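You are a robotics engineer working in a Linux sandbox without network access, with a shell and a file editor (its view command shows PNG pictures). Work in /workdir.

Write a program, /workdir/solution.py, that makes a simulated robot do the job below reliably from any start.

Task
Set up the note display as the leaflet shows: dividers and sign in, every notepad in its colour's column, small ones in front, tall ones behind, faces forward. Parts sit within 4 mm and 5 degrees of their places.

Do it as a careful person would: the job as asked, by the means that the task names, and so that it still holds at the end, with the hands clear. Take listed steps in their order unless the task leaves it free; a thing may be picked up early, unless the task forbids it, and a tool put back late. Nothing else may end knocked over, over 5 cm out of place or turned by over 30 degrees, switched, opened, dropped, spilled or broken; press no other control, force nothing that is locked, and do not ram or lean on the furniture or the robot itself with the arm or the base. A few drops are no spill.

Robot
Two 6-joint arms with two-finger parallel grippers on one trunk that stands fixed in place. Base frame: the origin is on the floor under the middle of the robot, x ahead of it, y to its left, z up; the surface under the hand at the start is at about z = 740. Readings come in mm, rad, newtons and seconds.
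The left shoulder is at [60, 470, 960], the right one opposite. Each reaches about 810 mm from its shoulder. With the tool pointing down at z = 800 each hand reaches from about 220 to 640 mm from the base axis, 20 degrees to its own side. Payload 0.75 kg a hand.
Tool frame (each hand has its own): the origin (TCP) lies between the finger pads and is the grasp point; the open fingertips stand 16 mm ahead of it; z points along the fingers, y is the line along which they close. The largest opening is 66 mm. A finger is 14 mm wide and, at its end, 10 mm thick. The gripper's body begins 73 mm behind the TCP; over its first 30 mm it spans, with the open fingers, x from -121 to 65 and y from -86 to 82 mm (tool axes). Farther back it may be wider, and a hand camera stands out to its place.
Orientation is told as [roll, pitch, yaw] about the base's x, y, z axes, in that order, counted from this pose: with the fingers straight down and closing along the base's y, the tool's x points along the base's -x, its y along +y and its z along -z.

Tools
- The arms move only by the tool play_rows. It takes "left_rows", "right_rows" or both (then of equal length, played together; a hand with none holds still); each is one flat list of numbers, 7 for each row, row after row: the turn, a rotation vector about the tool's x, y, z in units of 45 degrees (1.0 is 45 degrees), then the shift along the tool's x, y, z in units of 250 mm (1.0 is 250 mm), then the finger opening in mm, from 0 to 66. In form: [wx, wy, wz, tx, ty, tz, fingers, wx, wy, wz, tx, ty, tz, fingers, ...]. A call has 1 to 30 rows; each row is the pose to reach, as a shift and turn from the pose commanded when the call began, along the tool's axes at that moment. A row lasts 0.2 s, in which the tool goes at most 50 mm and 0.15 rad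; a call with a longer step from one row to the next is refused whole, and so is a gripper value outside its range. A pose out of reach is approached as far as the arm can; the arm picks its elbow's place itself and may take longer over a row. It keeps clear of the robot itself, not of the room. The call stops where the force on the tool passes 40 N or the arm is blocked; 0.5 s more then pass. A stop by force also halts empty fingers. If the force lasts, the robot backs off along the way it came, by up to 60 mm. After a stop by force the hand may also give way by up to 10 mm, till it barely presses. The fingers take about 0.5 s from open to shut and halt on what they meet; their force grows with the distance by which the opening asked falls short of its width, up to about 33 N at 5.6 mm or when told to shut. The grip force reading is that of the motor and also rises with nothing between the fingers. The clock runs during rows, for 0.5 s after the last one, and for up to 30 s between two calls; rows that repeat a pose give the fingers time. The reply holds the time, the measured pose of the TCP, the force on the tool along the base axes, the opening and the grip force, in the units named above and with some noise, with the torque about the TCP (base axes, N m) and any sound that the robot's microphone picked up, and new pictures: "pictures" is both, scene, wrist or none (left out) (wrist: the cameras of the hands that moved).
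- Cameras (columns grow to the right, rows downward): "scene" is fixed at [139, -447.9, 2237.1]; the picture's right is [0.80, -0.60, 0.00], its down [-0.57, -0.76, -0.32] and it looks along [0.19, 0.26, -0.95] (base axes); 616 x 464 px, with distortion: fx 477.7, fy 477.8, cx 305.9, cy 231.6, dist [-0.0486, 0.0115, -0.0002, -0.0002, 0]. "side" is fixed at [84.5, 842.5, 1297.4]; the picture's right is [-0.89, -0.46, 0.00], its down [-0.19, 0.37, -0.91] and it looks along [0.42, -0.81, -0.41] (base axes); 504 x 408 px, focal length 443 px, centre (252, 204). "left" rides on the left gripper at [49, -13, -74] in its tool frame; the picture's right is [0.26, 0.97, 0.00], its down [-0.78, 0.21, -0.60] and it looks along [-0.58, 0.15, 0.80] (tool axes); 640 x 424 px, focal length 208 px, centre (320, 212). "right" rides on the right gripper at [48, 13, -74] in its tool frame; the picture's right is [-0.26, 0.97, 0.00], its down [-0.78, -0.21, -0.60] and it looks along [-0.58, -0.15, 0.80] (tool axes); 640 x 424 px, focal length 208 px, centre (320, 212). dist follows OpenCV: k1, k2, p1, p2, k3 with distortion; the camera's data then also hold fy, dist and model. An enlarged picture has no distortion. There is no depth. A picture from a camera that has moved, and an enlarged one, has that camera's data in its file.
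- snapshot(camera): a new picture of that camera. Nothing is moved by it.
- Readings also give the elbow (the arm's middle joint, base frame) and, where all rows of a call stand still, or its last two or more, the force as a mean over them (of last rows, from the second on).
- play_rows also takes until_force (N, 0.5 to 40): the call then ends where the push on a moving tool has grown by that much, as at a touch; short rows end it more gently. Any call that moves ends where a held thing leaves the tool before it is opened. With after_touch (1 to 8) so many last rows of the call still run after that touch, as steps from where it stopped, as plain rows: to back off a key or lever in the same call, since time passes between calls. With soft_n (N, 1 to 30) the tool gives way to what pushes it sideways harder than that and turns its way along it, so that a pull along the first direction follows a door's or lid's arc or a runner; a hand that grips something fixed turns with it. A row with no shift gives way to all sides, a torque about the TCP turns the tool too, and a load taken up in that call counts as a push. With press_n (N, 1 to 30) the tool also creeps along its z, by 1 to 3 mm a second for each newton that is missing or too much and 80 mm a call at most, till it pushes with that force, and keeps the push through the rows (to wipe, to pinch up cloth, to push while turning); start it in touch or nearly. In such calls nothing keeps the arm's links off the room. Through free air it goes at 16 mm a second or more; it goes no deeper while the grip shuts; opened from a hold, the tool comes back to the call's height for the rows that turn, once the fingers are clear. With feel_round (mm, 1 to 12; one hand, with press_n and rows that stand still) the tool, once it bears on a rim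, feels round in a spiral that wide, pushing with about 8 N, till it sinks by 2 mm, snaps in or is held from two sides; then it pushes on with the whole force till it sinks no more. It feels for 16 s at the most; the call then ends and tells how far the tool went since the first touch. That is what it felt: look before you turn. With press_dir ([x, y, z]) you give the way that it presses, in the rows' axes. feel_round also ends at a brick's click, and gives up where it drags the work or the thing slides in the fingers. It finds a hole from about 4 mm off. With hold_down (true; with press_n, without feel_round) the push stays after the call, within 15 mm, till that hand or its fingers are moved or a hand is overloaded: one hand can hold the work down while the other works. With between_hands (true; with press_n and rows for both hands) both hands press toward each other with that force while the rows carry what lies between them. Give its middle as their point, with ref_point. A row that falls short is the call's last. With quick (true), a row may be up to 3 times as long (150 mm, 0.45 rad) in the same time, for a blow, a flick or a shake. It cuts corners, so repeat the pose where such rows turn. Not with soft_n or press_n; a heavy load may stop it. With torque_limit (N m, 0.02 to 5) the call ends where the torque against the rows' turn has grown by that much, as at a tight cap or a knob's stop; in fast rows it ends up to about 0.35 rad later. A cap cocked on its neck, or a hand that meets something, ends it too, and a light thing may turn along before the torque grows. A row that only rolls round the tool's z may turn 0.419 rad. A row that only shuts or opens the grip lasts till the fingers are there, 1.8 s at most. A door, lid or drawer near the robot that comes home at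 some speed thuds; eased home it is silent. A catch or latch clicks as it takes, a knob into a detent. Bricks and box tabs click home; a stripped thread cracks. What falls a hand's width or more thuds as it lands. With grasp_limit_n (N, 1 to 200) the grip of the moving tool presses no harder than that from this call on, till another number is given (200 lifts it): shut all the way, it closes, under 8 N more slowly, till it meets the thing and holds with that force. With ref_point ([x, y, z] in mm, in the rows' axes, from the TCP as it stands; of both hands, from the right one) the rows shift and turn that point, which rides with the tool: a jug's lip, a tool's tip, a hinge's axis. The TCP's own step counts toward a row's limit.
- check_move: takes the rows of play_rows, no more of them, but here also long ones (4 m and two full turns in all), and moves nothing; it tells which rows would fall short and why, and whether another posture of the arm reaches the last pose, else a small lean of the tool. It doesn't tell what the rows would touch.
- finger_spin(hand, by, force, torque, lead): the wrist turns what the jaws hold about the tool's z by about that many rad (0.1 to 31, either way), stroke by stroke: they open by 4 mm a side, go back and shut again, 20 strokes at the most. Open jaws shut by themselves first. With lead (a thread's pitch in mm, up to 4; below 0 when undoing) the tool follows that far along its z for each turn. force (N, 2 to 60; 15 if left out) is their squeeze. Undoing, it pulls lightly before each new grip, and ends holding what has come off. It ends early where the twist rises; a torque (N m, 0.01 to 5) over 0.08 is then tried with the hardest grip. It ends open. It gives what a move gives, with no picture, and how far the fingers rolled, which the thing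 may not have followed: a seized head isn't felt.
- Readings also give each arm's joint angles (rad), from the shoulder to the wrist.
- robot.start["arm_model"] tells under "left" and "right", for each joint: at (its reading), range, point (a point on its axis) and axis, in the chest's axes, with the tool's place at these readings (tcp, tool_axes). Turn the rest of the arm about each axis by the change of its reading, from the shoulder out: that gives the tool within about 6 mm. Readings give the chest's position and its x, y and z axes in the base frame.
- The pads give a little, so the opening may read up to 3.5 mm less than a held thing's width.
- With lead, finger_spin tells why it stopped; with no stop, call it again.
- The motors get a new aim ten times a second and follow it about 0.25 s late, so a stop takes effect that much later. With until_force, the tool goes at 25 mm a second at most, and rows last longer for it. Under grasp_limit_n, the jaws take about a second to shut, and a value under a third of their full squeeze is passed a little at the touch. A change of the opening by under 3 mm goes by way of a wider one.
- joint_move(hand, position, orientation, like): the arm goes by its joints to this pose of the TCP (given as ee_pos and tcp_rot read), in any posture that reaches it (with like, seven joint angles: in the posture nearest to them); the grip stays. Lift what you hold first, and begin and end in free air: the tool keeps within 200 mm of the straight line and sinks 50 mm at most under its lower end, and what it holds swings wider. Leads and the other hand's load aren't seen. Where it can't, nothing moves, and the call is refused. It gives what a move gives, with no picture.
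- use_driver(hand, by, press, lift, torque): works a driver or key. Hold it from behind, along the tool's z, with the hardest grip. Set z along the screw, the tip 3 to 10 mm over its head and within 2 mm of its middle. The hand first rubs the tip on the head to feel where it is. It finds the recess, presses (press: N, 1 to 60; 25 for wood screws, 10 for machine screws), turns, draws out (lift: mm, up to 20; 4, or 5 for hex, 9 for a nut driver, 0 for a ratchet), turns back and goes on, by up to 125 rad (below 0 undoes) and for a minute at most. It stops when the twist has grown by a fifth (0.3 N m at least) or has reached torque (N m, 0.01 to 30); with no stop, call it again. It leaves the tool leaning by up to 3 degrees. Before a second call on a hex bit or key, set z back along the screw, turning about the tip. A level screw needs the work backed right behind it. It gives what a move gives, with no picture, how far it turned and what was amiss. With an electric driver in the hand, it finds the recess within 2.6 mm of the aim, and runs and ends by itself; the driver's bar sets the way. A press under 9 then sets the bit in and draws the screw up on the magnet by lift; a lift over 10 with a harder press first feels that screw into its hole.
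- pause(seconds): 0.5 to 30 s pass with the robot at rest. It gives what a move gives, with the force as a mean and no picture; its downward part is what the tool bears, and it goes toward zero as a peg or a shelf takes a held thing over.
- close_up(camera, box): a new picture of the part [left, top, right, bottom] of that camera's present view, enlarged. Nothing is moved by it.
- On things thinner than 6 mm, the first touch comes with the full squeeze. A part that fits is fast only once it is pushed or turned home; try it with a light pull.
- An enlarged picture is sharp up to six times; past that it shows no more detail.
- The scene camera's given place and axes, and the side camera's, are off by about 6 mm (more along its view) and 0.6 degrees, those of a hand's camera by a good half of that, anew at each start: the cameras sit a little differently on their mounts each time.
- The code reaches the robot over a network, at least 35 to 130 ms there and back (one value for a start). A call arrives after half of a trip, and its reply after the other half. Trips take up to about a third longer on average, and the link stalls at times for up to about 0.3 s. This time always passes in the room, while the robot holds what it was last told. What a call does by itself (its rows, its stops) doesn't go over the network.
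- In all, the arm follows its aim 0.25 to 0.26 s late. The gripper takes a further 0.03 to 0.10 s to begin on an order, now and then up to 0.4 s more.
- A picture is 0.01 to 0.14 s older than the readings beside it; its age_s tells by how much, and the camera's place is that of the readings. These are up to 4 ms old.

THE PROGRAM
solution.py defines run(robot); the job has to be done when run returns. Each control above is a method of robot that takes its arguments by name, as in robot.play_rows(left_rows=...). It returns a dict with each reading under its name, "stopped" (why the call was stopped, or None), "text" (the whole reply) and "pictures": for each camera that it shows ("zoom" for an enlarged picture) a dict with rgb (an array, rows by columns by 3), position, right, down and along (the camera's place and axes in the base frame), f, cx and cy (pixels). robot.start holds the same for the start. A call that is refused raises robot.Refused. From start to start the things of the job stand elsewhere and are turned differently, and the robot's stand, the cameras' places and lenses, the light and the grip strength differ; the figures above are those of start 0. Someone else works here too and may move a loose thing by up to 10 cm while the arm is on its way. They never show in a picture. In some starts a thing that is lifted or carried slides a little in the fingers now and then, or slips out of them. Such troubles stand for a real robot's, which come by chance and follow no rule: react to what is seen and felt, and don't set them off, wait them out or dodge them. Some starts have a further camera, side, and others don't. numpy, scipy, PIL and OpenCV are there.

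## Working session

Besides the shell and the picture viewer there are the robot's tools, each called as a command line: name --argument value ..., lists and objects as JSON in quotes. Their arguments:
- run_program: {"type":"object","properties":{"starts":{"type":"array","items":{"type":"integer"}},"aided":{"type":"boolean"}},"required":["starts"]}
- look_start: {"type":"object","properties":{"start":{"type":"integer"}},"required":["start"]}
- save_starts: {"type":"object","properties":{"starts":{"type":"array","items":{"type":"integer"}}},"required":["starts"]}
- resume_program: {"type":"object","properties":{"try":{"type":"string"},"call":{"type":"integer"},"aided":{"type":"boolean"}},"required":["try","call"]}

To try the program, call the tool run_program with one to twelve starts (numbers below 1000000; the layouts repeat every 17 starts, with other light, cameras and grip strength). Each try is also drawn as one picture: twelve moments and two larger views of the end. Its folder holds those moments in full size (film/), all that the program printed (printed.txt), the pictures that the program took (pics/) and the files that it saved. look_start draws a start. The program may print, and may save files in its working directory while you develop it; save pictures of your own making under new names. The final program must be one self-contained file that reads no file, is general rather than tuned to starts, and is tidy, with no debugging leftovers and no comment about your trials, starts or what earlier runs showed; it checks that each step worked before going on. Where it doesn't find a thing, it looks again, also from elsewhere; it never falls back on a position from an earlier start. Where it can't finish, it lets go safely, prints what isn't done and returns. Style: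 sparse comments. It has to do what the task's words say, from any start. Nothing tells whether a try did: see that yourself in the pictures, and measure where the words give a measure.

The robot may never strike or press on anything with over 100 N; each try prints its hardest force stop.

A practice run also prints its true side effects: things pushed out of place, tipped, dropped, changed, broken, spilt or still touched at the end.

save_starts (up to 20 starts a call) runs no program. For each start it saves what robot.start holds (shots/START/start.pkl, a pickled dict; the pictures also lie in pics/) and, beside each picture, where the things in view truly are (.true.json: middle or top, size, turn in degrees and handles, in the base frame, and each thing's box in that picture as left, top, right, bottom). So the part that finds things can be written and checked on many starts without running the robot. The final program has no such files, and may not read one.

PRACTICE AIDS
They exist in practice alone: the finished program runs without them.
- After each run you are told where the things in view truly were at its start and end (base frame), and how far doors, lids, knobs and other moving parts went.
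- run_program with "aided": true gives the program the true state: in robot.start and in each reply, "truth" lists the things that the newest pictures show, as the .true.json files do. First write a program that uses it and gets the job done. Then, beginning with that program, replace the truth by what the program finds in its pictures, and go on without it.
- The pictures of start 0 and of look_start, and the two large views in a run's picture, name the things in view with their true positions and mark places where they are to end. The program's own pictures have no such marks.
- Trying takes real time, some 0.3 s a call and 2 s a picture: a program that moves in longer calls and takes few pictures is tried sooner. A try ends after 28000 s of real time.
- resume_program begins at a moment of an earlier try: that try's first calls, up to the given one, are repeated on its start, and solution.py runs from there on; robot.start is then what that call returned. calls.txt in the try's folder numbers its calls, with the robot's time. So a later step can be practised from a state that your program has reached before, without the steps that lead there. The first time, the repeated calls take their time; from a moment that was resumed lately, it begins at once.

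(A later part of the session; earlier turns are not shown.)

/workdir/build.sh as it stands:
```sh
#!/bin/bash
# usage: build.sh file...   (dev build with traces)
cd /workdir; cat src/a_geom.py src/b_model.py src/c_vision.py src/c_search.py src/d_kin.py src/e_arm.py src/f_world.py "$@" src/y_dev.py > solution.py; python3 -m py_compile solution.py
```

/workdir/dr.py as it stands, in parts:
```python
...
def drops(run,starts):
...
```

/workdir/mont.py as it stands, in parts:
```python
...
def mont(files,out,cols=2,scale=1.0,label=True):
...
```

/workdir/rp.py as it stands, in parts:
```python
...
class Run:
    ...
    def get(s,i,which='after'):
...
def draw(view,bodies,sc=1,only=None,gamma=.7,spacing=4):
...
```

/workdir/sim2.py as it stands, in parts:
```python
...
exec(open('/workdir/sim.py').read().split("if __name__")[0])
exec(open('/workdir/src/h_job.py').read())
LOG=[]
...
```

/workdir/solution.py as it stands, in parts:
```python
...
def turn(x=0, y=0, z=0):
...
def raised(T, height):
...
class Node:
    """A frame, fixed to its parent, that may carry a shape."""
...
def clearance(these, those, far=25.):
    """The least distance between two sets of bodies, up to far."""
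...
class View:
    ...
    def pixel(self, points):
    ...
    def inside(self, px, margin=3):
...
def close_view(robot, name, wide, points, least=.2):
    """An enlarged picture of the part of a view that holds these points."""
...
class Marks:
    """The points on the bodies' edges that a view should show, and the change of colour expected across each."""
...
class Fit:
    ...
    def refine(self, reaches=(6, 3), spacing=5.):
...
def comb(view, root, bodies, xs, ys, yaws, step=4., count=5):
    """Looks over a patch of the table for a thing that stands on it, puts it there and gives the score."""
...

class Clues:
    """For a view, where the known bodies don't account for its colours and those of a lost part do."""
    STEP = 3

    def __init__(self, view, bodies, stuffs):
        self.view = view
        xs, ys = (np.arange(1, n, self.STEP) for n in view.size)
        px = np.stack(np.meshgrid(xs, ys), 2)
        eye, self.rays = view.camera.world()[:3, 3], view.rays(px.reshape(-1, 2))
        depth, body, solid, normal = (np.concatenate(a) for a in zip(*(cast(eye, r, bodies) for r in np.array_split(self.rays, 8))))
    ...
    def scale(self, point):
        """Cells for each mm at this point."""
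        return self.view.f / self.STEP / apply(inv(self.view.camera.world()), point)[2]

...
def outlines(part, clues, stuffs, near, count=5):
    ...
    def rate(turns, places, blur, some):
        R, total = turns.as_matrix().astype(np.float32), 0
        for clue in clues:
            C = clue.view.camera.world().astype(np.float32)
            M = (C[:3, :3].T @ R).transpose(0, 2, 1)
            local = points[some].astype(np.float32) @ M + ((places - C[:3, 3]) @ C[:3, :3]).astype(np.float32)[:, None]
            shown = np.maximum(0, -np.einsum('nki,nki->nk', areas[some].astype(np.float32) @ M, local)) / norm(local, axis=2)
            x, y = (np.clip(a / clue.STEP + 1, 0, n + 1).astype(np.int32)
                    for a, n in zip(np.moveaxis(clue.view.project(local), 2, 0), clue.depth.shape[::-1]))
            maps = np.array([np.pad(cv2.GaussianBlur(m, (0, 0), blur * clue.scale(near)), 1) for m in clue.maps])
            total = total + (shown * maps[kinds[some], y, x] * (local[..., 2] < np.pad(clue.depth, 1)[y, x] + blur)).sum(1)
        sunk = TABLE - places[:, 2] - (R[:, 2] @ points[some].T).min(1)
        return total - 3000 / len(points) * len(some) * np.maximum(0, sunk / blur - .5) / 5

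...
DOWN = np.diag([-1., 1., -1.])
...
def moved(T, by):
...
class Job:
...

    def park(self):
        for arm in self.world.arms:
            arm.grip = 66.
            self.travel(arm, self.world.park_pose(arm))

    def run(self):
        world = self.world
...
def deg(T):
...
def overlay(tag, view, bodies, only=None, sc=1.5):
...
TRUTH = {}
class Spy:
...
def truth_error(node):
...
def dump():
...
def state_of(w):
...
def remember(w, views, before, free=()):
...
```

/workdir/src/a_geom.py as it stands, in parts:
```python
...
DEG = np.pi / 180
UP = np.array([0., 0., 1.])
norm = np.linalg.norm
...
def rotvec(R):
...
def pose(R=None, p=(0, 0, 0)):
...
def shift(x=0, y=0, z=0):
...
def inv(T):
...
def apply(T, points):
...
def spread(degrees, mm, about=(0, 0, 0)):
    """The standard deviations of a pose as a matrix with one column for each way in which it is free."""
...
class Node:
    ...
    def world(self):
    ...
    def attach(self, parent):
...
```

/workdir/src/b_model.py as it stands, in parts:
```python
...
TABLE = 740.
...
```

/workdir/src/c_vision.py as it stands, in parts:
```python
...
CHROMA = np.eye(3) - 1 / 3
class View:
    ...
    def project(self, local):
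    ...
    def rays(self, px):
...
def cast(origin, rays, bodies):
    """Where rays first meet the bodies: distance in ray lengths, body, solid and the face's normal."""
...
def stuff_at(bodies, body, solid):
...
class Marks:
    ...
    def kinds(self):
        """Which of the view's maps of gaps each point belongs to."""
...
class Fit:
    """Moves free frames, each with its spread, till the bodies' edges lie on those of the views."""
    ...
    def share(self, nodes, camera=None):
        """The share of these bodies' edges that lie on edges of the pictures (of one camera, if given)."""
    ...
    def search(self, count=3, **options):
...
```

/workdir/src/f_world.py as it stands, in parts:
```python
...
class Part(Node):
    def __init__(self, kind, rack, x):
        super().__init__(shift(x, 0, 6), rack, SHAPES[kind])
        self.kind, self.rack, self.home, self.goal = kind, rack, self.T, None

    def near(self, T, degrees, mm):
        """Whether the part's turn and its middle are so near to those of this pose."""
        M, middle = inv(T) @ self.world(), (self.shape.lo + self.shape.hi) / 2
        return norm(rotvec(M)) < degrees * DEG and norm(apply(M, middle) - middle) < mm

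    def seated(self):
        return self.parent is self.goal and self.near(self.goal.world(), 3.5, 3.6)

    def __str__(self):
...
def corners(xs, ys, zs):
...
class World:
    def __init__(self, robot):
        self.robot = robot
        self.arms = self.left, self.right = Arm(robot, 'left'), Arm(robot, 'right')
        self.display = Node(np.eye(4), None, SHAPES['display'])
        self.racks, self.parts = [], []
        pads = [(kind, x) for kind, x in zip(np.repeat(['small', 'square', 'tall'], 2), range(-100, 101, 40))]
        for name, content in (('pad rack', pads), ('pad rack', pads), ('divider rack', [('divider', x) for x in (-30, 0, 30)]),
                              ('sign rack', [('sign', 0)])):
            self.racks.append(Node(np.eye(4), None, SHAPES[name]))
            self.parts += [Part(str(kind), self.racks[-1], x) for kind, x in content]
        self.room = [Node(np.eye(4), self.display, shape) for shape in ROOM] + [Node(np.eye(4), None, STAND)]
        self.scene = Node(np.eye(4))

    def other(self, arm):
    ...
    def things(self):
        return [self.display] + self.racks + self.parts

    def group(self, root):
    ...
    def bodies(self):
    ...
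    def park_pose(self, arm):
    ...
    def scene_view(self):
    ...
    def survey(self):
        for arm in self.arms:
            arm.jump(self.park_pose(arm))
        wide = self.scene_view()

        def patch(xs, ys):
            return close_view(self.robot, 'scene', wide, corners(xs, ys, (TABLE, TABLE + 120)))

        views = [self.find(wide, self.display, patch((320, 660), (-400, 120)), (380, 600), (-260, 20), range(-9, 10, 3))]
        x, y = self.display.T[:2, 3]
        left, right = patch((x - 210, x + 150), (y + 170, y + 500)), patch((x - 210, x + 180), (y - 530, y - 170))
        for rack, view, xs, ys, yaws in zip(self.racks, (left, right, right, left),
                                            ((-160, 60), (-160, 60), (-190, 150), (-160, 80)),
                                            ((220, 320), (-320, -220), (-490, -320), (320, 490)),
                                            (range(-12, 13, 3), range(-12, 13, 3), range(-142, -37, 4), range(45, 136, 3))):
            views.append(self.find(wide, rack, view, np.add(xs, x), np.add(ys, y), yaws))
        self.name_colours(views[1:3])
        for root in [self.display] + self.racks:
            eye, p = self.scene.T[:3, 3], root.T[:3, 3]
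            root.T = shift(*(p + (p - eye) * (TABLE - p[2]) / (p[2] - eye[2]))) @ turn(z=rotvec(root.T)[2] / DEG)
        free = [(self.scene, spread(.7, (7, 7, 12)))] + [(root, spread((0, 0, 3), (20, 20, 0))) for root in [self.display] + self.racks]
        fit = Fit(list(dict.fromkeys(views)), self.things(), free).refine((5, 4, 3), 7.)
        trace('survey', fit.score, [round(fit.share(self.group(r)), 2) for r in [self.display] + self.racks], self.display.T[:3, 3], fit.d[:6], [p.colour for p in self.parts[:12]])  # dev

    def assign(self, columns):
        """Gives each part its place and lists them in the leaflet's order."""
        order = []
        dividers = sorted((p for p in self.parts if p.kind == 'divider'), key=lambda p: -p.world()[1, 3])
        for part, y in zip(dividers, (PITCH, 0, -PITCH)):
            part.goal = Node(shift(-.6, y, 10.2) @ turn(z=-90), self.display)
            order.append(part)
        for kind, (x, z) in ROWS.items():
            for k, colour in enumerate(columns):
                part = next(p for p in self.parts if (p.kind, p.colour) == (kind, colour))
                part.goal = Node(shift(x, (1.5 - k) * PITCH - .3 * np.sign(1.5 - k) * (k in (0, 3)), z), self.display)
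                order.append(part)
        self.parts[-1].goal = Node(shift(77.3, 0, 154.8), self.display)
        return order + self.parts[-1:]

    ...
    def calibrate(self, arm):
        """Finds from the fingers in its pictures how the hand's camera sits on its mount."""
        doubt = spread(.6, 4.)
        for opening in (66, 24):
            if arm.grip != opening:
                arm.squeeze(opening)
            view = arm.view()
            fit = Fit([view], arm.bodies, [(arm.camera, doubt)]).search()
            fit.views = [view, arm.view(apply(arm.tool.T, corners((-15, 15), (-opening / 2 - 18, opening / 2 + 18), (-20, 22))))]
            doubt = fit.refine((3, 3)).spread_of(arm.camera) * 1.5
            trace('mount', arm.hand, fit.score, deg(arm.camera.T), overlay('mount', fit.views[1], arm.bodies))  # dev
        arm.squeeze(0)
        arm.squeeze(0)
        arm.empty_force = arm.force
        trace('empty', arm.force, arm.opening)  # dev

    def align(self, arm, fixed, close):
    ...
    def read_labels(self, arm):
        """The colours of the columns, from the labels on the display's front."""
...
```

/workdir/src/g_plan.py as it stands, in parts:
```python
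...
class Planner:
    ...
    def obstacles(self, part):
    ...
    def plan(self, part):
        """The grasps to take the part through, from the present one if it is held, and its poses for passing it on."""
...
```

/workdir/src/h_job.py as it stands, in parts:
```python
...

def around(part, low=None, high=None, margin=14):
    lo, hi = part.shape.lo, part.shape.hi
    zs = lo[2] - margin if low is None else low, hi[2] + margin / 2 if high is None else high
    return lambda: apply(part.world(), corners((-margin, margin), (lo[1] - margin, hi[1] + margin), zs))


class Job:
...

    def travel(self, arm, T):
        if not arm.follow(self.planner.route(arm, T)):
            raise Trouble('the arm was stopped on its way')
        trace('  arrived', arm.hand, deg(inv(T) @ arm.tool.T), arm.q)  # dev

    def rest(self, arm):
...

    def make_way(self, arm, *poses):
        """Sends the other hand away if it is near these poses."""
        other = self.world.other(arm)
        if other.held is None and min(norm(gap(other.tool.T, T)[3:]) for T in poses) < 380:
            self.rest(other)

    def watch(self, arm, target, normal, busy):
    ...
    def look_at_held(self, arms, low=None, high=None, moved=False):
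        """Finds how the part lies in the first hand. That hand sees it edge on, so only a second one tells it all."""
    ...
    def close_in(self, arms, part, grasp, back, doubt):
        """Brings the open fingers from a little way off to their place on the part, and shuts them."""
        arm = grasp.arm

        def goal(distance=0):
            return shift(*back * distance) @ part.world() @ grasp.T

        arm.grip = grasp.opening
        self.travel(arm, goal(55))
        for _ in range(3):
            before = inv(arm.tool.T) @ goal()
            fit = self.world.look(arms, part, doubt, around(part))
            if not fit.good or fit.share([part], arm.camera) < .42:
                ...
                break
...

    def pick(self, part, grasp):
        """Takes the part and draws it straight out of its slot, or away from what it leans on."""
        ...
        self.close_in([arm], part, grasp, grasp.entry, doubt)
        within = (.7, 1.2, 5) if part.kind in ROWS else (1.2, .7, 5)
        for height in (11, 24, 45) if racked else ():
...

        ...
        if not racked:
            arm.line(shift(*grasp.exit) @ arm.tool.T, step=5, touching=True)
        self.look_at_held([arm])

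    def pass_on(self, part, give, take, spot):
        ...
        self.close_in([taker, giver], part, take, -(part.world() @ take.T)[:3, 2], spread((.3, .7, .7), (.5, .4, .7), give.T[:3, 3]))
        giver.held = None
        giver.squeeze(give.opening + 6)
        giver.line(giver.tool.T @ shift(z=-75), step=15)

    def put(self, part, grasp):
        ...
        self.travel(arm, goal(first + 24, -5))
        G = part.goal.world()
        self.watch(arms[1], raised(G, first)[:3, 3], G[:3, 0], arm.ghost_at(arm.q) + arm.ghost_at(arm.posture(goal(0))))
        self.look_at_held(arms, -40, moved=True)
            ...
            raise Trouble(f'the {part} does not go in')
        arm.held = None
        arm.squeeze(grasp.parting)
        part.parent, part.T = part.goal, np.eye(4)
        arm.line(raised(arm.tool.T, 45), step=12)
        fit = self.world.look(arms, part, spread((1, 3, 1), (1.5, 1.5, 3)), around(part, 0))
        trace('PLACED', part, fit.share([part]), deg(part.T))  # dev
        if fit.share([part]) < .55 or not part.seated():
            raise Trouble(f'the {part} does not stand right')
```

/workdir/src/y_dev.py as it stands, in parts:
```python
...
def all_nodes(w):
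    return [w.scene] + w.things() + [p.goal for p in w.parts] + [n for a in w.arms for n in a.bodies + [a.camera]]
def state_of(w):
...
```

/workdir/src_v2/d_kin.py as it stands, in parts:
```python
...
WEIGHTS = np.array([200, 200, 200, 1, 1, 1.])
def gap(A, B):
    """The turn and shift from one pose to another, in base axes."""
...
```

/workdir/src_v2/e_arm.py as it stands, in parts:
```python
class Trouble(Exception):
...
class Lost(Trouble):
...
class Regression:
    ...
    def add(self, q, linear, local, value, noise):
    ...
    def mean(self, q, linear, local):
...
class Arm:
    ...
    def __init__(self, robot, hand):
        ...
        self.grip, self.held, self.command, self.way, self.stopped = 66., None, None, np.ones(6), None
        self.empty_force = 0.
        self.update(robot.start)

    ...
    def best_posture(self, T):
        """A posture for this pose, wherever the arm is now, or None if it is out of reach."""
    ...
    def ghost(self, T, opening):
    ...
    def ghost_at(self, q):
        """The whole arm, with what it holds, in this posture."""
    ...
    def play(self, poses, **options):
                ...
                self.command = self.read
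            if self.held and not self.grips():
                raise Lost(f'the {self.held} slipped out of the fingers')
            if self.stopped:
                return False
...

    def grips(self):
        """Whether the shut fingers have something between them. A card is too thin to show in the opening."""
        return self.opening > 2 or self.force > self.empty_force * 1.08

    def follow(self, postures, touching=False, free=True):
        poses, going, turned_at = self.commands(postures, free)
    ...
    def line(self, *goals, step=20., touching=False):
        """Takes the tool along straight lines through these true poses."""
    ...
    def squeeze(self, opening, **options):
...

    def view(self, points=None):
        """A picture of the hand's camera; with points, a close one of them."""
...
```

View /workdir/start0/pics/000_scene.png

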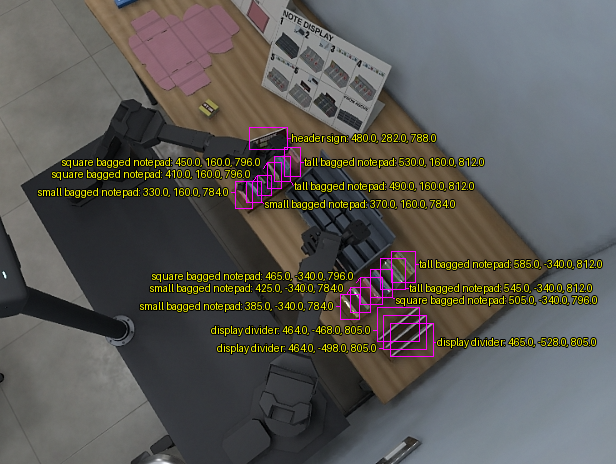

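```bash
cd /workdir; for r in runs/018_start* runs/019_start*; do echo -n "$r: empty "; grep '^empty' $r/trace.txt | awk '{printf "%s ",$2}'; echo -n "| thin "; grep '^CLOSED' $r/trace.txt | sed 's/\[.*//' | awk '$(NF-1)<2{printf "%s ",$NF}'; echo; done; grep -h 'LOST\|TROUBLE' runs/018_start*/trace.txt runs/019*/trace.txt | cut -c1-200 | head -30
```

```text
runs/018_start0: empty 23.8 23.4 | thin 33.1 32.2 32.9 31.4 32.8 32.6 31.4 29.5 31.4 29.3 33.0 33.3 29.0 31.6 31.5 29.7 30.1 
runs/018_start1: empty 24.0 25.2 | thin 
runs/018_start2: empty 20.9 22.0 | thin 26.5 27.4 26.0 28.0 27.9 27.5 26.6 28.1 26.7 27.2 28.1 25.8 26.1 27.8 24.6 
runs/018_start3: empty 25.7 24.4 | thin 31.5 32.0 32.8 32.1 33.1 32.1 32.5 29.2 32.2 30.2 30.9 33.2 30.1 30.8 31.7 33.5 29.2 
runs/018_start5: empty 16.6 19.1 | thin 23.5 23.7 24.4 23.8 22.2 24.4 23.0 24.0 21.9 23.9 23.4 21.7 
runs/018_start7: empty 15.6 18.1 | thin 22.3 22.7 23.1 22.1 22.9 22.1 23.3 22.2 21.5 23.0 22.8 22.0 21.9 20.3 
runs/019_start2: empty 20.8 21.5 | thin 28.0 27.6 26.7 28.1 
runs/019_start3: empty 26.0 25.0 | thin 33.2 33.1 31.4 
runs/019_start4: empty 24.9 26.1 | thin 31.9 28.5 31.3 32.6 31.3 
runs/019_start6: empty 23.0 25.4 | thin 32.8 33.0 32.9 31.4 
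LOST the pink square notepad slipped out of the fingers [(0.1, 65.9), (0.2, 0.5)] [0.1, 0.1, -0.1, -0.5, -0.1, 10.3] 763
TROUBLE the divider is not seen in the hand 62
LOST the pink small notepad slipped out of the fingers [(0.1, 65.6), (17.4, 0.1)] [-0.0, 0.2, -0.5, 83.6, -403.4, 83.1] 944
TROUBLE the pink small notepad was lost 954
TROUBLE the sign is not seen in the hand 986
LOST the blue square notepad slipped out of the fingers [(0.1, 8.2), (0.0, 1.2)] [-0.2, 0.4, -0.2, -2.4, -0.9, 9.5] 606
TROUBLE no place found to watch from
TROUBLE no place found to watch from
TROUBLE the yellow square notepad is not where it was
TROUBLE the yellow square notepad is not where it was
TROUBLE no grasp found for the pink small notepad
```

```bash
cd /workdir; python3 --version; cp -r src src_v3; python3 - <<'E'
import re
def sub(f,a,b,n=1):
    s=open(f).read(); assert s.count(a)>=1,(f,a); open(f,'w').write(s.replace(a,b) if n==0 else s.replace(a,b,n))
# arm
f='src/e_arm.py'
sub(f,"        self.empty_force = 0.\n","        self.empty_force, self.least_force, self.retreat = 0., 0., None\n")
sub(f,"""            if self.held and not self.grips():
                raise Lost(f'the {self.held} slipped out of the fingers')
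""","""            if self.held and self.opening < 2 and self.force < self.least_force:
                self.least_force = -np.inf
                raise Trouble(f'the {self.held} slipped in the fingers')
""")
sub(f,'''    def grips(self):
        """Whether the shut fingers have something between them. A card is too thin to show in the opening."""
        return self.opening > 2 or self.force > self.empty_force * 1.08

''','')
sub(f,'''    def view(self, points=None):''','''    def shut_on(self, thick):
        """Shuts the fingers and tells whether they met something so thick. A card shows only in the motor's force."""
        self.squeeze(0)
        self.least_force = min(.9 * self.force, 1.12 * self.empty_force)
        return abs(self.opening - thick) < 1.8 and self.force > 1.03 * self.empty_force

    def withdraw(self):
        """Goes back the way the hand came, out of a slot or off a part."""
        if self.retreat is not None:
            if self.held is None and self.grip == 0:
                self.squeeze(self.opening + 12)
            self.line(self.retreat, step=8, touching=True)
            self.retreat = None

    def view(self, points=None):''')
f='src/f_world.py'
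sub(f,"""        arm.squeeze(0)
        arm.squeeze(0)
        arm.empty_force = arm.force
        trace('empty', arm.force, arm.opening)  # dev
""","""        for opening in (0, 8, 0, 8, 0):
            arm.squeeze(opening)
            arm.empty_force += arm.force / 3 * (opening == 0)
            trace('empty', arm.force, arm.opening)  # dev
""")
sub(f,"""        self.kind, self.rack, self.home, self.goal = kind, rack, self.T, None
""","""        self.kind, self.rack, self.home, self.goal = kind, rack, self.T, None
        self.middle, self.missing, self.tries, self.trouble = (self.shape.lo + self.shape.hi) / 2, False, 0, 'it is not in its place'
""")
sub(f,"""        M, middle = inv(T) @ self.world(), (self.shape.lo + self.shape.hi) / 2
        return norm(rotvec(M)) < degrees * DEG and norm(apply(M, middle) - middle) < mm

    def seated(self):
        return self.parent is self.goal and self.near(self.goal.world(), 3.5, 3.6)
""",'''        M = inv(T) @ self.world()
        return norm(rotvec(M)) < degrees * DEG and norm(apply(M, self.middle) - self.middle) < mm

    def slots(self):
        return self.rack.T @ self.home, self.goal.world()

    def seated(self):
        return self.parent is self.goal and not self.missing and self.near(self.goal.world(), 3.5, 3.6)

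    def lodge(self):
        """Ties the part, as it lies, to its rack, to its place or to neither."""
        home, goal = self.slots()
        self.attach(self.rack if self.near(home, 3, 3) else self.goal if self.near(goal, 12, 20) else None)
''')
sub(f,"        return [self.display] + self.racks + self.parts\n","        return [self.display] + self.racks + [part for part in self.parts if not part.missing]\n")
f='src/y_dev.py'
sub(f,"return [w.scene] + w.things() +","return [w.scene, w.display] + w.racks + w.parts +")
E
cat > src/c_search.py <<'E'


# ---------------------------------------------------------------- looking for a part that fell

class Clues:
    """For a view, where the known bodies don't account for its colours and those of a lost part do."""
    STEP = 3

    def __init__(self, view, bodies, stuffs):
        self.view = view
        xs, ys = (np.arange(1, n, self.STEP) for n in view.size)
        px = np.stack(np.meshgrid(xs, ys), 2)
        eye, self.rays = view.camera.world()[:3, 3], view.rays(px.reshape(-1, 2))
        depth, body, solid, normal = (np.concatenate(a) for a in zip(*(cast(eye, r, bodies) for r in np.array_split(self.rays, 8))))
        self.depth, known = depth.reshape(px.shape[:2]), stuff_at(bodies, body, solid).reshape(px.shape[:2])
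        seen = np.log(cv2.blur(view.image, (2, 2))[px[..., 1], px[..., 0]] + 8)
        usual = {s: np.median(seen[known == s], 0) for s in TINTS if (known == s).sum() > 40}
        casts = [usual[s] - np.log(np.add(TINTS[s], 8)) for s in usual if s not in ('hole', 'floor', 'print')]
        light = np.median(casts, 0) if casts else 0

        def misfit(s):
            d = seen - usual.get(s, np.log(np.add(TINTS[s], 8)) + light)
            bright = d.mean(2)
            return (norm(d @ CHROMA, axis=2) / (.13 if s == 'print' else .07)) ** 2 + np.where(bright > 0, bright / .3, bright / .45) ** 2

        def near(mask):
            return cv2.dilate(mask.astype(np.uint8), np.ones((3, 3))) > 0

        ground = np.min([np.where(near(known == s), misfit(s), 16) for s in TINTS], 0)
        blind = near(~np.isin(known, list(TINTS)))
        self.maps = np.array([np.where(blind, 0, np.clip((ground - np.minimum(misfit(s), 16)) / 6, -1, 1)) for s in stuffs], np.float32)

    def scale(self, point):
        """Cells for each mm at this point."""
        return self.view.f / self.STEP / apply(inv(self.view.camera.world()), point)[2]

    def spots(self):
        """The area of each patch of the part's colours, and a point on what lies behind it."""
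        strong = cv2.morphologyEx((self.maps.max(0) > .6).astype(np.uint8), cv2.MORPH_OPEN, np.ones((2, 2)))
        area = strong * np.minimum(self.depth * self.STEP / self.view.f, 10) ** 2
        patches = (cv2.connectedComponents(cv2.dilate(strong, np.ones((3, 3))))[1] * strong).ravel()
        eye, areas = self.view.camera.world()[:3, 3], np.bincount(patches, area.ravel())
        return [(areas[k], eye + self.rays[patches == k].mean(0) * np.median(self.depth.ravel()[patches == k]))
                for k in np.flatnonzero(areas > 150)]


class Outline:
    """Points on a part's faces, with their areas as vectors and their stuffs, to lay over the clues."""

    def __init__(self, part):
        self.part, points, areas, names = part, [], [], []
        for solid in part.shape.solids:
            for plane in solid.planes:
                face = solid.points[np.abs(solid.points @ plane[:3] + plane[3]) < 1e-4]
                frame = np.linalg.svd(face - face.mean(0))[2][:2]
                flat = (face - face.mean(0)) @ frame.T
                size = np.ptp(flat, axis=0)
                cells = np.ceil(size / 11)
                grid = np.array(list(itertools.product(*((np.arange(n) + .5) / n for n in cells)))) * size + flat.min(0)
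                for p in grid @ frame + face.mean(0):
                    depths = [(s.planes @ np.r_[p + .05 * plane[:3], 1]).max() for s in part.shape.solids]
                    if min(depths) > 0 and (solid.planes @ np.r_[p, 1]).max() < .01 and size.min() > 1:
                        points.append(p - part.middle)
                        areas.append(plane[:3] * np.prod(size / cells))
                        names.append(part.colour if solid.stuff == 'paper' else solid.stuff)
        self.points, self.areas = np.array(points, np.float32), np.array(areas, np.float32)
        self.stuffs, self.kinds = np.unique(names, return_inverse=True)

    def rate(self, clues, R, places, blur, every=1):
        """For these turns and places of the middle: the clues that the part covers, less what speaks against it, and its area in view."""
        R, points, total, seen = R.astype(np.float32), self.points[::every], 0, 0
        for clue in clues:
            C = clue.view.camera.world().astype(np.float32)
            M = (C[:3, :3].T @ R).transpose(0, 2, 1)
            local = points @ M + ((places - C[:3, 3]) @ C[:3, :3]).astype(np.float32)[:, None]
            x, y = (np.clip(a / clue.STEP + 1, 0, n + 1).astype(np.int32)
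                    for a, n in zip(np.moveaxis(clue.view.project(local), 2, 0), clue.depth.shape[::-1]))
            shown = np.maximum(0, -np.einsum('nki,nki->nk', self.areas[::every] @ M, local)) / norm(local, axis=2)
            shown *= local[..., 2] < np.pad(clue.depth, 1)[y, x] + blur
            maps = np.array([np.pad(cv2.GaussianBlur(m, (0, 0), blur * clue.scale(places.mean(0))), 1) for m in clue.maps])
            total, seen = total + (shown * maps[self.kinds[::every], y, x]).sum(1), seen + shown.sum(1)
        return total * every, seen * every

    def cover(self, clues):
        """How well the part, as it lies now, suits the clues, from -1 to 1."""
        W = self.part.world()
        total, seen = self.rate(clues, W[None, :3, :3], apply(W, [self.part.middle]), 1.2)
        return total[0] / (seen[0] + 500)

    def poses(self, clues, bodies, near, count=5):
        """The poses about this point that suit the clues best without cutting into the bodies."""
        rng, reach = np.random.default_rng(0), np.arange(-198, 200, 4.)
        grid = np.array(list(itertools.product(reach + near[0], reach + near[1], [TABLE - 1e5])))
        eye = np.r_[near[:2], TABLE + 1e5]
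        depth = cast(eye, (grid - eye) * [2, 2, 1] / 1e5, bodies)[0]
        relief = cv2.erode(np.clip(eye[2] - 2 * depth, TABLE, None).reshape(len(reach), -1), np.ones((3, 3)))

        def rate(turns, places, blur, every):
            R = turns.as_matrix()
            p = self.points[::2 * every] @ R.transpose(0, 2, 1).astype(np.float32) + places[:, None].astype(np.float32)
            x, y = (np.clip((p[..., i] - near[i] + 200) / 4, 0, len(reach) - 1).astype(np.int32) for i in (0, 1))
            sunk = np.clip((relief[x, y] - p[..., 2]) / blur - .5, 0, 8)
            return self.rate(clues, R, places, blur, every)[0] - 200 * sunk.max(1) - 3000 * sunk.mean(1)

        turns = Rotation.random(30000, random_state=0)
        places = near + rng.normal(size=(len(turns), 3)) * 22 + 15 * UP
        order = np.argsort(-rate(turns, places, 7, 3))
        for keep, degrees, mm in ((240, 14, 9), (160, 10, 7), (100, 7, 5), (60, 5, 3.5), (40, 4, 2.5), (30, 3, 2), (24, 2, 1.5), (20, 1.5, 1)):
            each = 6000 // keep
            which = np.repeat(order[:keep], each)
            steps = rng.normal(size=(len(which), 6)) * (np.arange(len(which)) % each > 0)[:, None] * rng.uniform(.2, 1, (len(which), 1))
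            turns, places = Rotation.from_rotvec(steps[:, :3] * degrees * DEG) * turns[which], places[which] + steps[:, 3:] * mm
            rating = rate(turns, places, max(mm / 2, 1.2), 2 if mm > 4 else 1)
            order = rating.reshape(keep, each).argmax(1) + each * np.arange(keep)
            order = order[np.argsort(-rating[order])]
        kept = []
        for i in order:
            T = pose(turns[i].as_matrix(), places[i]) @ shift(*-self.part.middle)
            if len(kept) < count and all(norm(gap(T, other) * WEIGHTS) > 25 for other in kept):
                kept.append(T)
        return kept
E
python3 - <<'E'
f='/workdir/src/c_search.py'
s=open(f).read()
s=s.replace("class Clues:","""TINTS = {
    'wood': (167, 132, 92), 'rack': (106, 79, 50), 'case': (94, 98, 102), 'floor': (42, 40, 38), 'hole': (71, 56, 34),
    'white': (189, 177, 160), 'print': (78, 54, 50), 'yellow': (158, 142, 70), 'blue': (102, 127, 136), 'green': (131, 141, 95),
    'pink': (174, 110, 103),
}


class Clues:""",1)
s=s.replace("""        grid = np.array(list(itertools.product(reach + near[0], reach + near[1], [TABLE - 1e5])))
        eye = np.r_[near[:2], TABLE + 1e5]
        depth = cast(eye, (grid - eye) * [2, 2, 1] / 1e5, bodies)[0]
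        relief = cv2.erode(np.clip(eye[2] - 2 * depth, TABLE, None).reshape(len(reach), -1), np.ones((3, 3)))
""","""        depth = cast(np.r_[near[:2], TABLE + 1e5], corners(reach, reach, [-1e5]) / 1e5, bodies)[0]
        relief = cv2.erode(TABLE + np.maximum(1e5 - depth, 0).reshape(len(reach), -1), np.ones((3, 3)))
""")
open(f,'w').write(s)
E
cat > dr2.py <<'E'
exec(open('/workdir/dr.py').read().split("if __name__")[0])
def trace(*a): pass
ims=[]; sel=list(map(int,sys.argv[1:]))
for n,(st,w,views,part,t,W) in enumerate(drops('019',(2,3,4,6))):
    if sel and n not in sel: continue
    t0=time.time(); c=np.array(t['centre'])
    part.missing=True; o=Outline(part); known=w.things()+w.room
    clues=[Clues(views[0],known,o.stuffs)]+[Clues(v,known+w.left.bodies+w.right.bodies,o.stuffs) for v in views[2::2]]
    spots=sorted(clues[0].spots(),key=lambda s:-s[0])
    k=[i for i,s in enumerate(spots) if norm(s[1]-c)<70]
    near=spots[k[0]][1] if k else c+10
    found=o.poses(clues,w.things(),near); t1=time.time()
    part.parent=None; part.missing=False; res=[]
    for T in found:
        part.T=T; fit=Fit(views[:1]+views[2::2],w.things(),[(part,spread(3,3,part.middle))],[part]).search()
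        res.append((fit.share([part])+o.cover(clues),len(res),fit.share([part]),o.cover(clues),part.T))
    _,i,sh,cv,part.T=max(res)
    e=apply(part.T,part.middle)-c; tilt=np.degrees(np.arccos(part.T[2,2]))
    print(n,part.kind,len(clues),'spots',[round(s[0]) for s in spots[:4]],k[:1],'| start',i,'share',round(sh,2),'cover',round(cv,2),'err',e.round(),'tilt',round(tilt),t['tilt'],'t',round(t1-t0,1),round(time.time()-t1,1))
    if sel:
        for cl in clues:
            ims.append(cv2.resize(draw(cl.view,w.things(),1,[part]),(350,250),interpolation=cv2.INTER_AREA))
            m=np.zeros(cl.maps.shape[1:]+(3,)); m[...,1]=cl.maps[0]; m[...,2]=cl.maps[-1]; m[...,0]=cl.maps.mean(0)
            ims.append(cv2.resize(((m+1)*127).astype(np.uint8),(350,250)))
        while len(ims)%6: ims.append(np.zeros((250,350,3),np.uint8))
if ims: mont(ims,'v/m.png',6,.66)
E
time python3 dr2.py
```

```text
Python 3.13.15
0 divider 2 spots [3729] [0] | start 0 share 0.46 cover 0.43 err [ -2. -11.  -9.] tilt 37 22 t 7.8 1.4
1 tall 3 spots [5134, 2902, 195] [1] | start 0 share 0.68 cover 0.3 err [-0.  2. -0.] tilt 31 30 t 7.8 2.2
2 square 2 spots [10310] [0] | start 1 share 0.82 cover 0.91 err [-3.  1. -1.] tilt 106 106 t 2.8 1.0
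3 small 3 spots [2567, 1955, 323] [0] | start 0 share 0.84 cover 0.86 err [-1.  2.  0.] tilt 35 35 t 3.0 0.8
4 sign 3 spots [17472, 3529, 732] [0] | start 0 share 0.71 cover 0.98 err [-1.  3. -1.] tilt 88 90 t 8.8 1.1
5 tall 3 spots [16789, 4107, 3828] [1] | start 0 share 0.63 cover 0.75 err [ 3.  1. -2.] tilt 27 22 t 5.1 0.8
6 divider 3 spots [9982] [0] | start 0 share 0.74 cover 0.93 err [ 7.  0. -1.] tilt 89 90 t 5.6 0.9
7 tall 3 spots [3228, 358, 217] [0] | start 0 share 0.83 cover 0.76 err [ 6. -0. -0.] tilt 90 90 t 4.7 1.1
8 square 3 spots [8943, 6446, 844, 271] [1] | start 0 share 0.83 cover 0.81 err [ 5.  0. -1.] tilt 108 108 t 3.8 0.9
9 small 3 spots [5978, 3148, 331] [0] | start 0 share 0.82 cover 0.93 err [ 6. -1. -1.] tilt 90 90 t 2.8 0.7
10 sign 3 spots [13798, 5030] [] | start 0 share 0.82 cover 0.59 err [ 7.  0. -1.] tilt 91 89 t 8.5 2.0
11 divider 3 spots [1298] [] | start 0 share 0.56 cover 0.45 err [-8. -1.  1.] tilt 91 90 t 5.3 0.7
12 tall 3 spots [973, 348, 254] [] | start 0 share 0.77 cover 0.82 err [-6. -3.  1.] tilt 0 0 t 4.8 0.8
13 square 3 spots [5406, 2518, 2299, 2265] [2] | start 0 share 0.76 cover 0.3 err [-5. -1.  0.] tilt 32 32 t 3.5 1.0
14 small 3 spots [4556, 4520, 2468, 2330] [2] | start 0 share 0.78 cover 0.74 err [-6. -1.  0.] tilt 0 0 t 2.7 1.8
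15 sign 3 spots [21953, 1996, 1870, 1558] [0] | start 1 share 0.72 cover 0.94 err [-6. -1. -1.] tilt 89 89 t 7.5 1.1
16 tall 3 spots [21854, 2392, 2315, 2175] [2] | start 0 share 0.76 cover 0.87 err [-5. -2. -0.] tilt 22 22 t 4.8 0.8
17 square 3 spots [14037, 1373, 487, 419] [1] | start 2 share 0.8 cover 0.69 err [-8. -1.  1.] tilt 0 0 t 3.5 1.7
18 divider 3 spots [] [] | start 0 share 0.78 cover 0.48 err [-1.  4. -0.] tilt 128 128 t 6.5 1.2
19 tall 3 spots [1067, 162] [0] | start 0 share 0.82 cover 0.8 err [ 1.  5. -0.] tilt 90 90 t 5.1 1.1
20 square 3 spots [6392, 989, 179] [0] | start 0 share 0.84 cover 0.8 err [ 1.  3. -1.] tilt 117 116 t 3.4 0.9
21 sign 3 spots [9780, 786] [0] | start 0 share 0.79 cover 0.65 err [-0.  2. -1.] tilt 91 90 t 8.0 1.1
22 tall 3 spots [4633, 3183, 2825, 628] [1] | start 0 share 0.51 cover 0.07 err [-11.   6.  14.] tilt 27 26 t 4.8 2.0
23 square 3 spots [5145, 4418, 1025, 446] [] | start 2 share 0.77 cover 0.58 err [-0.  2.  1.] tilt 0 0 t 3.8 2.1
real	2m39.622s
user	2m46.081s
sys	0m25.189s
```

```bash
cd /workdir; python3 dr2.py 0 10 11 18 22 >/dev/null
```

```text
(no output)
```

View /workdir/v/m.png

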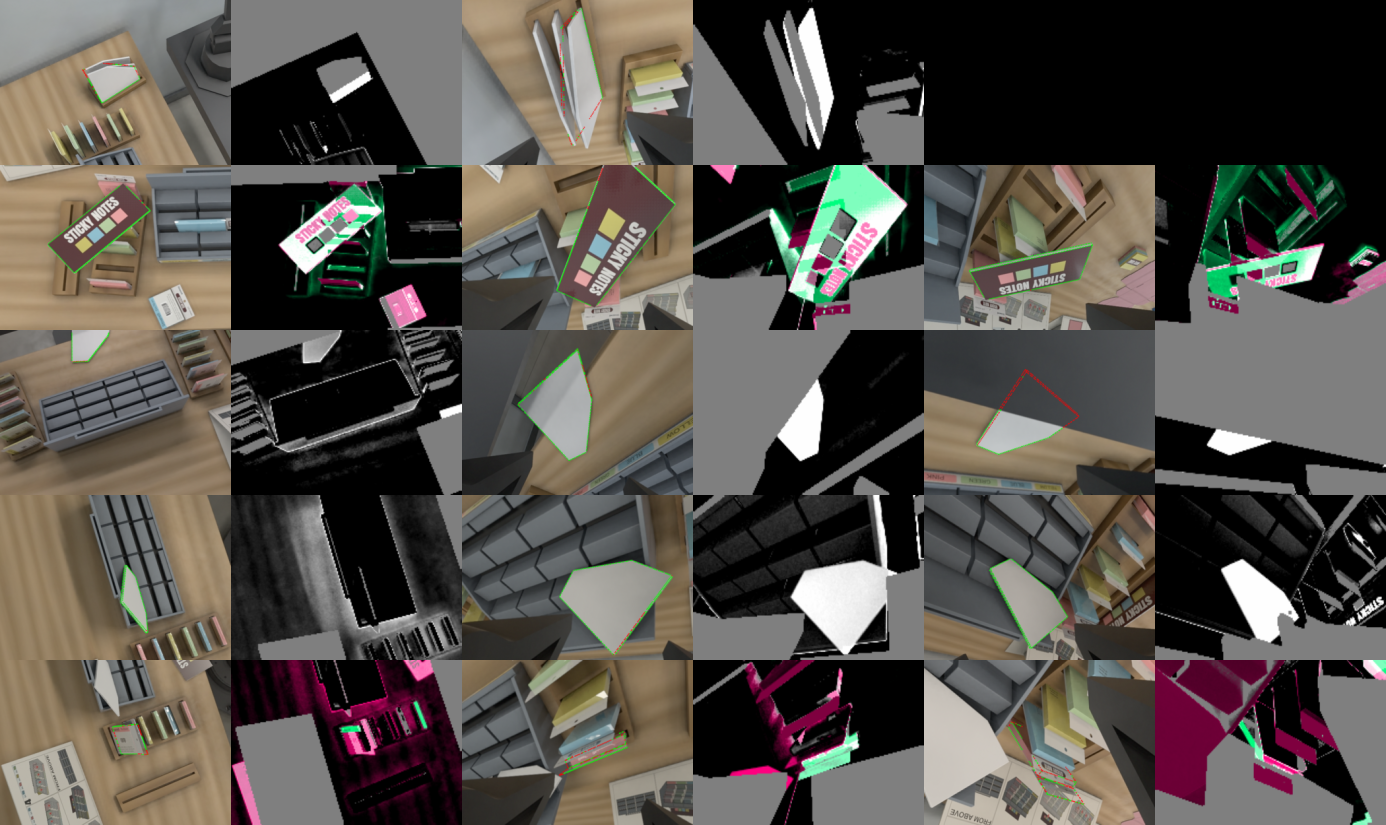

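```bash
cd /workdir; python3 - <<'E'
def sub(f,a,b,n=1):
    s=open(f).read(); assert s.count(a)>=1,(f,a); open(f,'w').write(s.replace(a,b) if n==0 else s.replace(a,b,n))
f='src/c_search.py'
sub(f,"def __init__(self, view, bodies, stuffs):","def __init__(self, view, bodies, stuffs=(), before=None):")
sub(f,"        seen = np.log(cv2.blur(","        seen = self.seen = np.log(cv2.blur(")
sub(f,"""        blind = near(~np.isin(known, list(TINTS)))
""","""        blind = near(~np.isin(known, list(TINTS)))
        if before is not None:
            same, d = ~near(np.abs(np.minimum(self.depth, 1e4) - np.minimum(before.depth, 1e4)) > 3), seen - before.seen
            d -= np.median(d[same], 0)
            changed = (norm(d @ CHROMA, axis=2) / .05) ** 2 + np.where(d.mean(2) > 0, d.mean(2) / .08, d.mean(2) / .35) ** 2
            ground, blind = np.where(same, np.minimum(changed, 16), ground), blind & ~same
""")
f='src/f_world.py'
sub(f,'''    def assign(self, columns):''','''    def table_views(self):
        wide = self.scene_view()
        return [close_view(self.robot, 'scene', wide, apply(self.display.T, corners((-260, 170), (y - 210, y + 210), (0, 100))))
                for y in (-360, 0, 380)]

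    def follow_rack(self, rack):
        """Finds a rack anew if it has been moved."""
        wide, T, bodies = self.scene_view(), rack.T, self.group(rack)
        view = close_view(self.robot, 'scene', wide, T[:3, 3] + corners((-220, 220), (-220, 220), (0, 120)))
        stayed = Fit([view], bodies, [(rack, spread((0, 0, 1), (3, 3, 0)))]).refine((4, 3)).score
        yaw = rotvec(T)[2] / DEG
        if stayed > .6 or comb(view, rack, bodies, *(T[:2, 3:4] + [-115, 115]), yaw + np.arange(-45, 46, 3)) < max(.5, stayed + .12):
            rack.T = T
        else:
            rack.T = shift(*rack.T[:2, 3], TABLE) @ turn(z=rotvec(rack.T)[2] / DEG)
            Fit([view], bodies, [(rack, spread((0, 0, 2), (6, 6, 0)))]).refine((5, 3))
        trace('rack', stayed, deg(inv(T) @ rack.T))  # dev

    def review(self, views, parts):
        """Refits the parts that may have been knocked. One that isn't seen in its place counts as missing."""
        for part in parts:
            T, bodies = part.T, self.things()
            if sum(len(Marks(view, bodies, 5., [part]).px) for view in views) < 40:
                continue
            stayed = Fit(views, bodies, [(part, spread(.6, .8))], [part]).refine((4, 3)).score
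            part.T, knocked = T, 0.
            if stayed < .62:
                knocked = Fit(views, bodies, [(part, spread((2, 7, 2), 2, (0, 0, 12)))], [part]).search().score
                if knocked > max(.55, stayed + .15):
                    part.lodge()
                else:
                    part.T, part.missing = T, part.parent is part.goal and stayed < .35
            trace('  review', part, stayed, knocked, deg(inv(T) @ part.T) if part.parent else 'astray', part.missing)  # dev

    def locate(self, outline, clues, point, last):
        """Puts a missing part in the pose about this point that suits the clues best, and rates it."""
        part, found = outline.part, []
        starts = [T for T in part.slots() if norm(apply(T, part.middle) - point) < 90] + outline.poses(clues, self.things(), point)
        for part.T in starts:
            fit = Fit([clue.view for clue in clues], self.things() + [part], [(part, spread(3, 3, part.middle))], [part]).search()
            found.append((fit.score + outline.cover(clues), len(found), part.T))
        rating, i, part.T = max(found)
        if part.kind == 'sign' and part.T[:3, 2] @ last[:3, 2] + part.T[:3, 1] @ last[:3, 1] < 0:
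            part.T = part.T @ shift(*part.middle) @ turn(x=180) @ shift(*-part.middle)
        trace('  locate', part, [round(f[0], 2) for f in found], deg(part.T), [overlay('locate', c.view, self.things() + [part], [part]) for c in clues])  # dev
        return rating

    def assign(self, columns):''')
sub(f,"""        trace('survey',""","""        self.first_clues = [Clues(view, self.bodies() + self.room) for view in self.table_views()]
        trace('survey',""")
sub(f,"        self.scene = Node(np.eye(4))\n","        self.scene, self.first_clues = Node(np.eye(4)), []\n")
f='src/h_job.py'
sub(f,"""    def travel(self, arm, T):
""","""    def travel(self, arm, T):
        arm.retreat = None
""")
sub(f,"""        self.travel(arm, goal(55))
""","""        self.travel(arm, goal(55))
        arm.retreat = arm.tool.T
""")
sub(f,"""        arm.squeeze(0)
        trace('CLOSED', part, arm.opening, arm.force, deg(inv(goal()) @ arm.tool.T))  # dev
        if abs(arm.opening - grasp.thick) > 1.8 or not arm.grips():
            raise Trouble(f'the fingers did not shut on the {part} as they should')
""","""        if not arm.shut_on(grasp.thick):
            trace('MISSED', part, arm.opening, arm.force, deg(inv(goal()) @ arm.tool.T))  # dev
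            raise Trouble(f'the fingers did not shut on the {part} as they should')
        trace('CLOSED', part, arm.opening, arm.force, deg(inv(goal()) @ arm.tool.T))  # dev
""")
sub(f,"""        within = (.7, 1.2, 5) if""","""        arm.retreat = shift(*grasp.exit) @ arm.tool.T
        within = (.7, 1.2, 5) if""")
sub(f,"""            arm.line(shift(*grasp.exit) @ arm.tool.T, step=5, touching=True)""","""            arm.line(arm.retreat, step=5, touching=True)""")
sub(f,"""        giver.held = None
        giver.squeeze(give.opening + 6)
        giver.line(giver.tool.T @ shift(z=-75), step=15)
""","""        giver.held, giver.retreat, taker.retreat = None, giver.tool.T @ shift(z=-75), None
        giver.squeeze(give.opening + 6)
        giver.withdraw(15)
""")
sub(f,"""        G = part.goal.world()
        self.watch(""","""        G, arm.retreat = part.goal.world(), arm.tool.T
        self.watch(""")
sub(f,"""        arm.held = None
        arm.squeeze(grasp.parting)
        part.parent, part.T = part.goal, np.eye(4)
        arm.line(raised(arm.tool.T, 45), step=12)
""","""        arm.held, arm.retreat = None, raised(arm.tool.T, 45)
        part.parent, part.T = part.goal, np.eye(4)
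        arm.squeeze(grasp.parting)
        arm.withdraw(12)
""")
sub(f,"""            raise Trouble(f'the {part} does not stand right')
""",'''            part.missing = True
            raise Trouble(f'the {part} does not stand right')

    def carry(self, part):
        grasps, spots = self.planner.plan(part)
        if grasps[0].arm.held is None:
            self.pick(part, grasps[0])
        for give, take, spot in zip(grasps, grasps[1:], spots):
            self.pass_on(part, give, take, spot)
        self.put(part, grasps[-1])

    def show(self, arm):
        """Holds a part up for the other hand to see, and tells whether it is still there."""
        part, other = arm.held, self.world.other(arm)
        T = shift(self.world.display.T[0, 3] - 110, -30 * arm.side, 1060) @ turn(x=40 * arm.side) @ turn(z=90 * arm.side) @ pose(DOWN)
        self.make_way(arm, T, arm.tool.T)
        self.travel(arm, T)
        self.watch(other, apply(part.world(), part.middle), part.world()[:3, 0], arm.ghost_at(arm.q))
        try:
            self.look_at_held([arm, other], moved=True)
        except Lost:
            arm.held = None
        return arm.held is part

    def survey_place(self, point, stuffs):
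        """Clues from up to four sides of a place, by the hands' cameras."""
        world, clues = self.world, []
        for arm in sorted(world.arms, key=lambda a: -norm(a.joints.shoulder - point)):
            self.make_way(arm, shift(*point), arm.tool.T)
            for normal in ((1, 0, -.6), (0, arm.side, -.6)):
                try:
                    self.watch(arm, point, normal / norm(normal), world.other(arm).bodies)
                except Trouble:
                    continue
                view = arm.view(point + corners((-90, 90), (-90, 90), (-30, 90)))
                view.camera = Node(arm.camera.world())
                clues.append(Clues(view, world.bodies() + world.room, stuffs))
        return clues

    def seek(self, part, last):
        """Finds a part that isn't where it should be: in the patches of its colours on the table, or in one of its slots."""
        world, outline = self.world, Outline(part)
        part.missing = part.parent is not part.rack
        self.park()
        world.follow_rack(part.rack)
        part.missing, part.parent, part.T = True, None, last
        overview = [Clues(view, world.bodies() + world.room, outline.stuffs, before)
                    for view, before in zip(world.table_views(), world.first_clues)]
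        places = [spot for clue in overview for spot in clue.spots()] + [
            (2000 if norm(gap(T, last)[3:]) < 120 else 300, apply(T, part.middle)) for T in part.slots()] + [(400, np.r_[last[:2, 3], TABLE])]
        tried, best = [], (.85, None, [])
        trace('SEEK', part, last[:3, 3], [(round(a), p.round().tolist()) for a, p in sorted(places, key=lambda place: -place[0])[:6]])  # dev
        for area, point in sorted(places, key=lambda place: -place[0]):
            if len(tried) < 5 and best[0] < 1.1 and all(norm(point - other) > 60 for other in tried):
                tried.append(point)
                clues = self.survey_place(point, outline.stuffs)
                world.review([clue.view for clue in clues], [p for p in world.parts if not p.missing and p.near(shift(*point), 360, 200)])
                clues += [clue for clue in overview if clue.view.inside(clue.view.pixel(point), 30)]
                if clues:
                    best = max(best, (world.locate(outline, clues, point, last), part.T), key=lambda b: b[0])
        if best[1] is None:
            raise Trouble(f'the {part} was not found')
        part.missing, part.T = False, best[1]
        part.lodge()
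        trace('FOUND', part, best[0], 'rack' if part.parent is part.rack else 'goal' if part.parent is part.goal else 'astray', deg(part.world()), truth_error(part))  # dev

    def recover(self, part):
        """Frees the hands, and finds out where the part is."""
        for arm in sorted(self.world.arms, key=lambda a: a.held is part):
            arm.withdraw()
        last = part.world()
        if not any(arm.held is part and self.show(arm) for arm in self.world.arms):
            self.seek(part, last)

    def lay_down(self, arm):
        """Sets what the hand holds on a free patch of the table."""
        part, options = arm.held, []
        for x, y, tilt in itertools.product((-165, -130), range(-160, 161, 40), (0, 25, 50, -25)):
            T = shift(*self.world.display.T[:2, 3] + (x, y), 0) @ turn(x=tilt * arm.side) @ turn(z=90 * arm.side) @ pose(DOWN)
            T = raised(T, TABLE + 2 - apply(T @ part.T, part.shape.probes)[:, 2].min())
            room = min(clearance(arm.ghost(T, 20), self.planner.obstacles(part)),
                       clearance([Node(T @ part.T, None, part.shape)], self.world.things()[:1] + self.world.racks))
            if arm.best_posture(T) is not None:
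                options.append((room, len(options), T))
        T = max(options)[2]
        self.make_way(arm, T, arm.tool.T)
        self.travel(arm, raised(T, 50))
        arm.line(T, step=8, touching=True)
        part.attach(None)
        arm.held, arm.retreat = None, raised(T, 60)
        arm.withdraw()

    def do(self, part):
        """Works on one part till it is seated or has had all its tries."""
        troubled = part.missing
        while part.tries < TRIES and not part.seated():
            part.tries += 1
            try:
                if troubled:
                    self.recover(part)
                if not part.seated():
                    self.carry(part)
            except Trouble as trouble:
                troubled, part.trouble = True, trouble
                trace('TROUBLE', trouble, [(a.force, a.opening) for a in self.world.arms], part.world()[:3, 3], 'call', TRUTH['n'])  # dev
        self.free_hands()
        trace('clock', self.world.robot.pause(seconds=.5)['clock'], 'cpu', time.process_time(), 'call', TRUTH['n'])  # dev

    def free_hands(self):
        for arm in sorted(self.world.arms, key=lambda a: a.held is not None):
            arm.least_force = -np.inf
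            arm.withdraw()
            if arm.held:
                self.lay_down(arm)

    def view_display(self, arm, point):
        D = self.world.display.T
        self.make_way(arm, D)
        self.watch(arm, apply(D, point), D[:3, 0], self.world.other(arm).bodies)

    def check(self):
        """Looks the display over with both hands."""
        world, views = self.world, []
        for arm in world.arms:
            self.view_display(arm, (0, -90 * arm.side, 110))
            for ys in ((-180, 20), (-20, 180)):
                views.append(arm.view(apply(world.display.T, corners((-60, 80), ys, (30, 240)))))
                views[-1].camera = Node(arm.camera.world())
            trace('CHECK', [overlay('check', v, world.bodies(), world.things()) for v in views[-2:]])  # dev
        remember(world, [], state_of(world))  # dev
        world.review(views, [part for part in world.parts if part.seated()])

    def run(self):
        world, readings = self.world, []
        world.survey()
        for arm in world.arms:
            world.calibrate(arm)
        for arm in world.arms:
            self.view_display(arm, (-76, -40 * arm.side, 17))
            readings.append(world.read_labels(arm))
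            self.rest(arm)
        order = world.assign(max(readings, key=lambda r: r[1])[0])

        def due():
            return next((part for part in order if part.tries < TRIES and not part.seated()), None)

        while due():
            self.do(due())
            if not due():
                self.check()
        for arm in world.arms:
            self.rest(arm)


def run(robot):
    robot = Spy(robot)  # dev
    job = Job(robot)
    try:
        job.run()
    except (Trouble, robot.Refused) as trouble:
        print('Stopped:', trouble)
        trace('STOPPED', trouble)  # dev
    for part in job.world.parts:
        if not part.seated():
            print(f'Not done: the {part} ({part.trouble})')
    dump()  # dev
''')
sub(f,'''    def make_way(self''','''    def park(self):
        for arm in self.world.arms:
            arm.grip = 66.
            self.travel(arm, self.world.park_pose(arm))

    def make_way(self''')
sub(f,"def around(part,","TRIES = 8\n\n\ndef around(part,")
f='src/e_arm.py'
sub(f,"def withdraw(self):","def withdraw(self, step=8.):")
sub(f,"self.line(self.retreat, step=8, touching=True)","self.line(self.retreat, step=step, touching=step < 10)")
f='src/f_world.py'
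sub(f,"        return self.parent is self.goal and not self.missing","        return self.goal is not None and self.parent is self.goal and not self.missing")
E
./build.sh src/g_plan.py src/h_job.py; python3 -m pyflakes solution.py 2>&1 | head; grep -n "grips()" solution.py
```

```text
python3.13: No module named pyflakes
```

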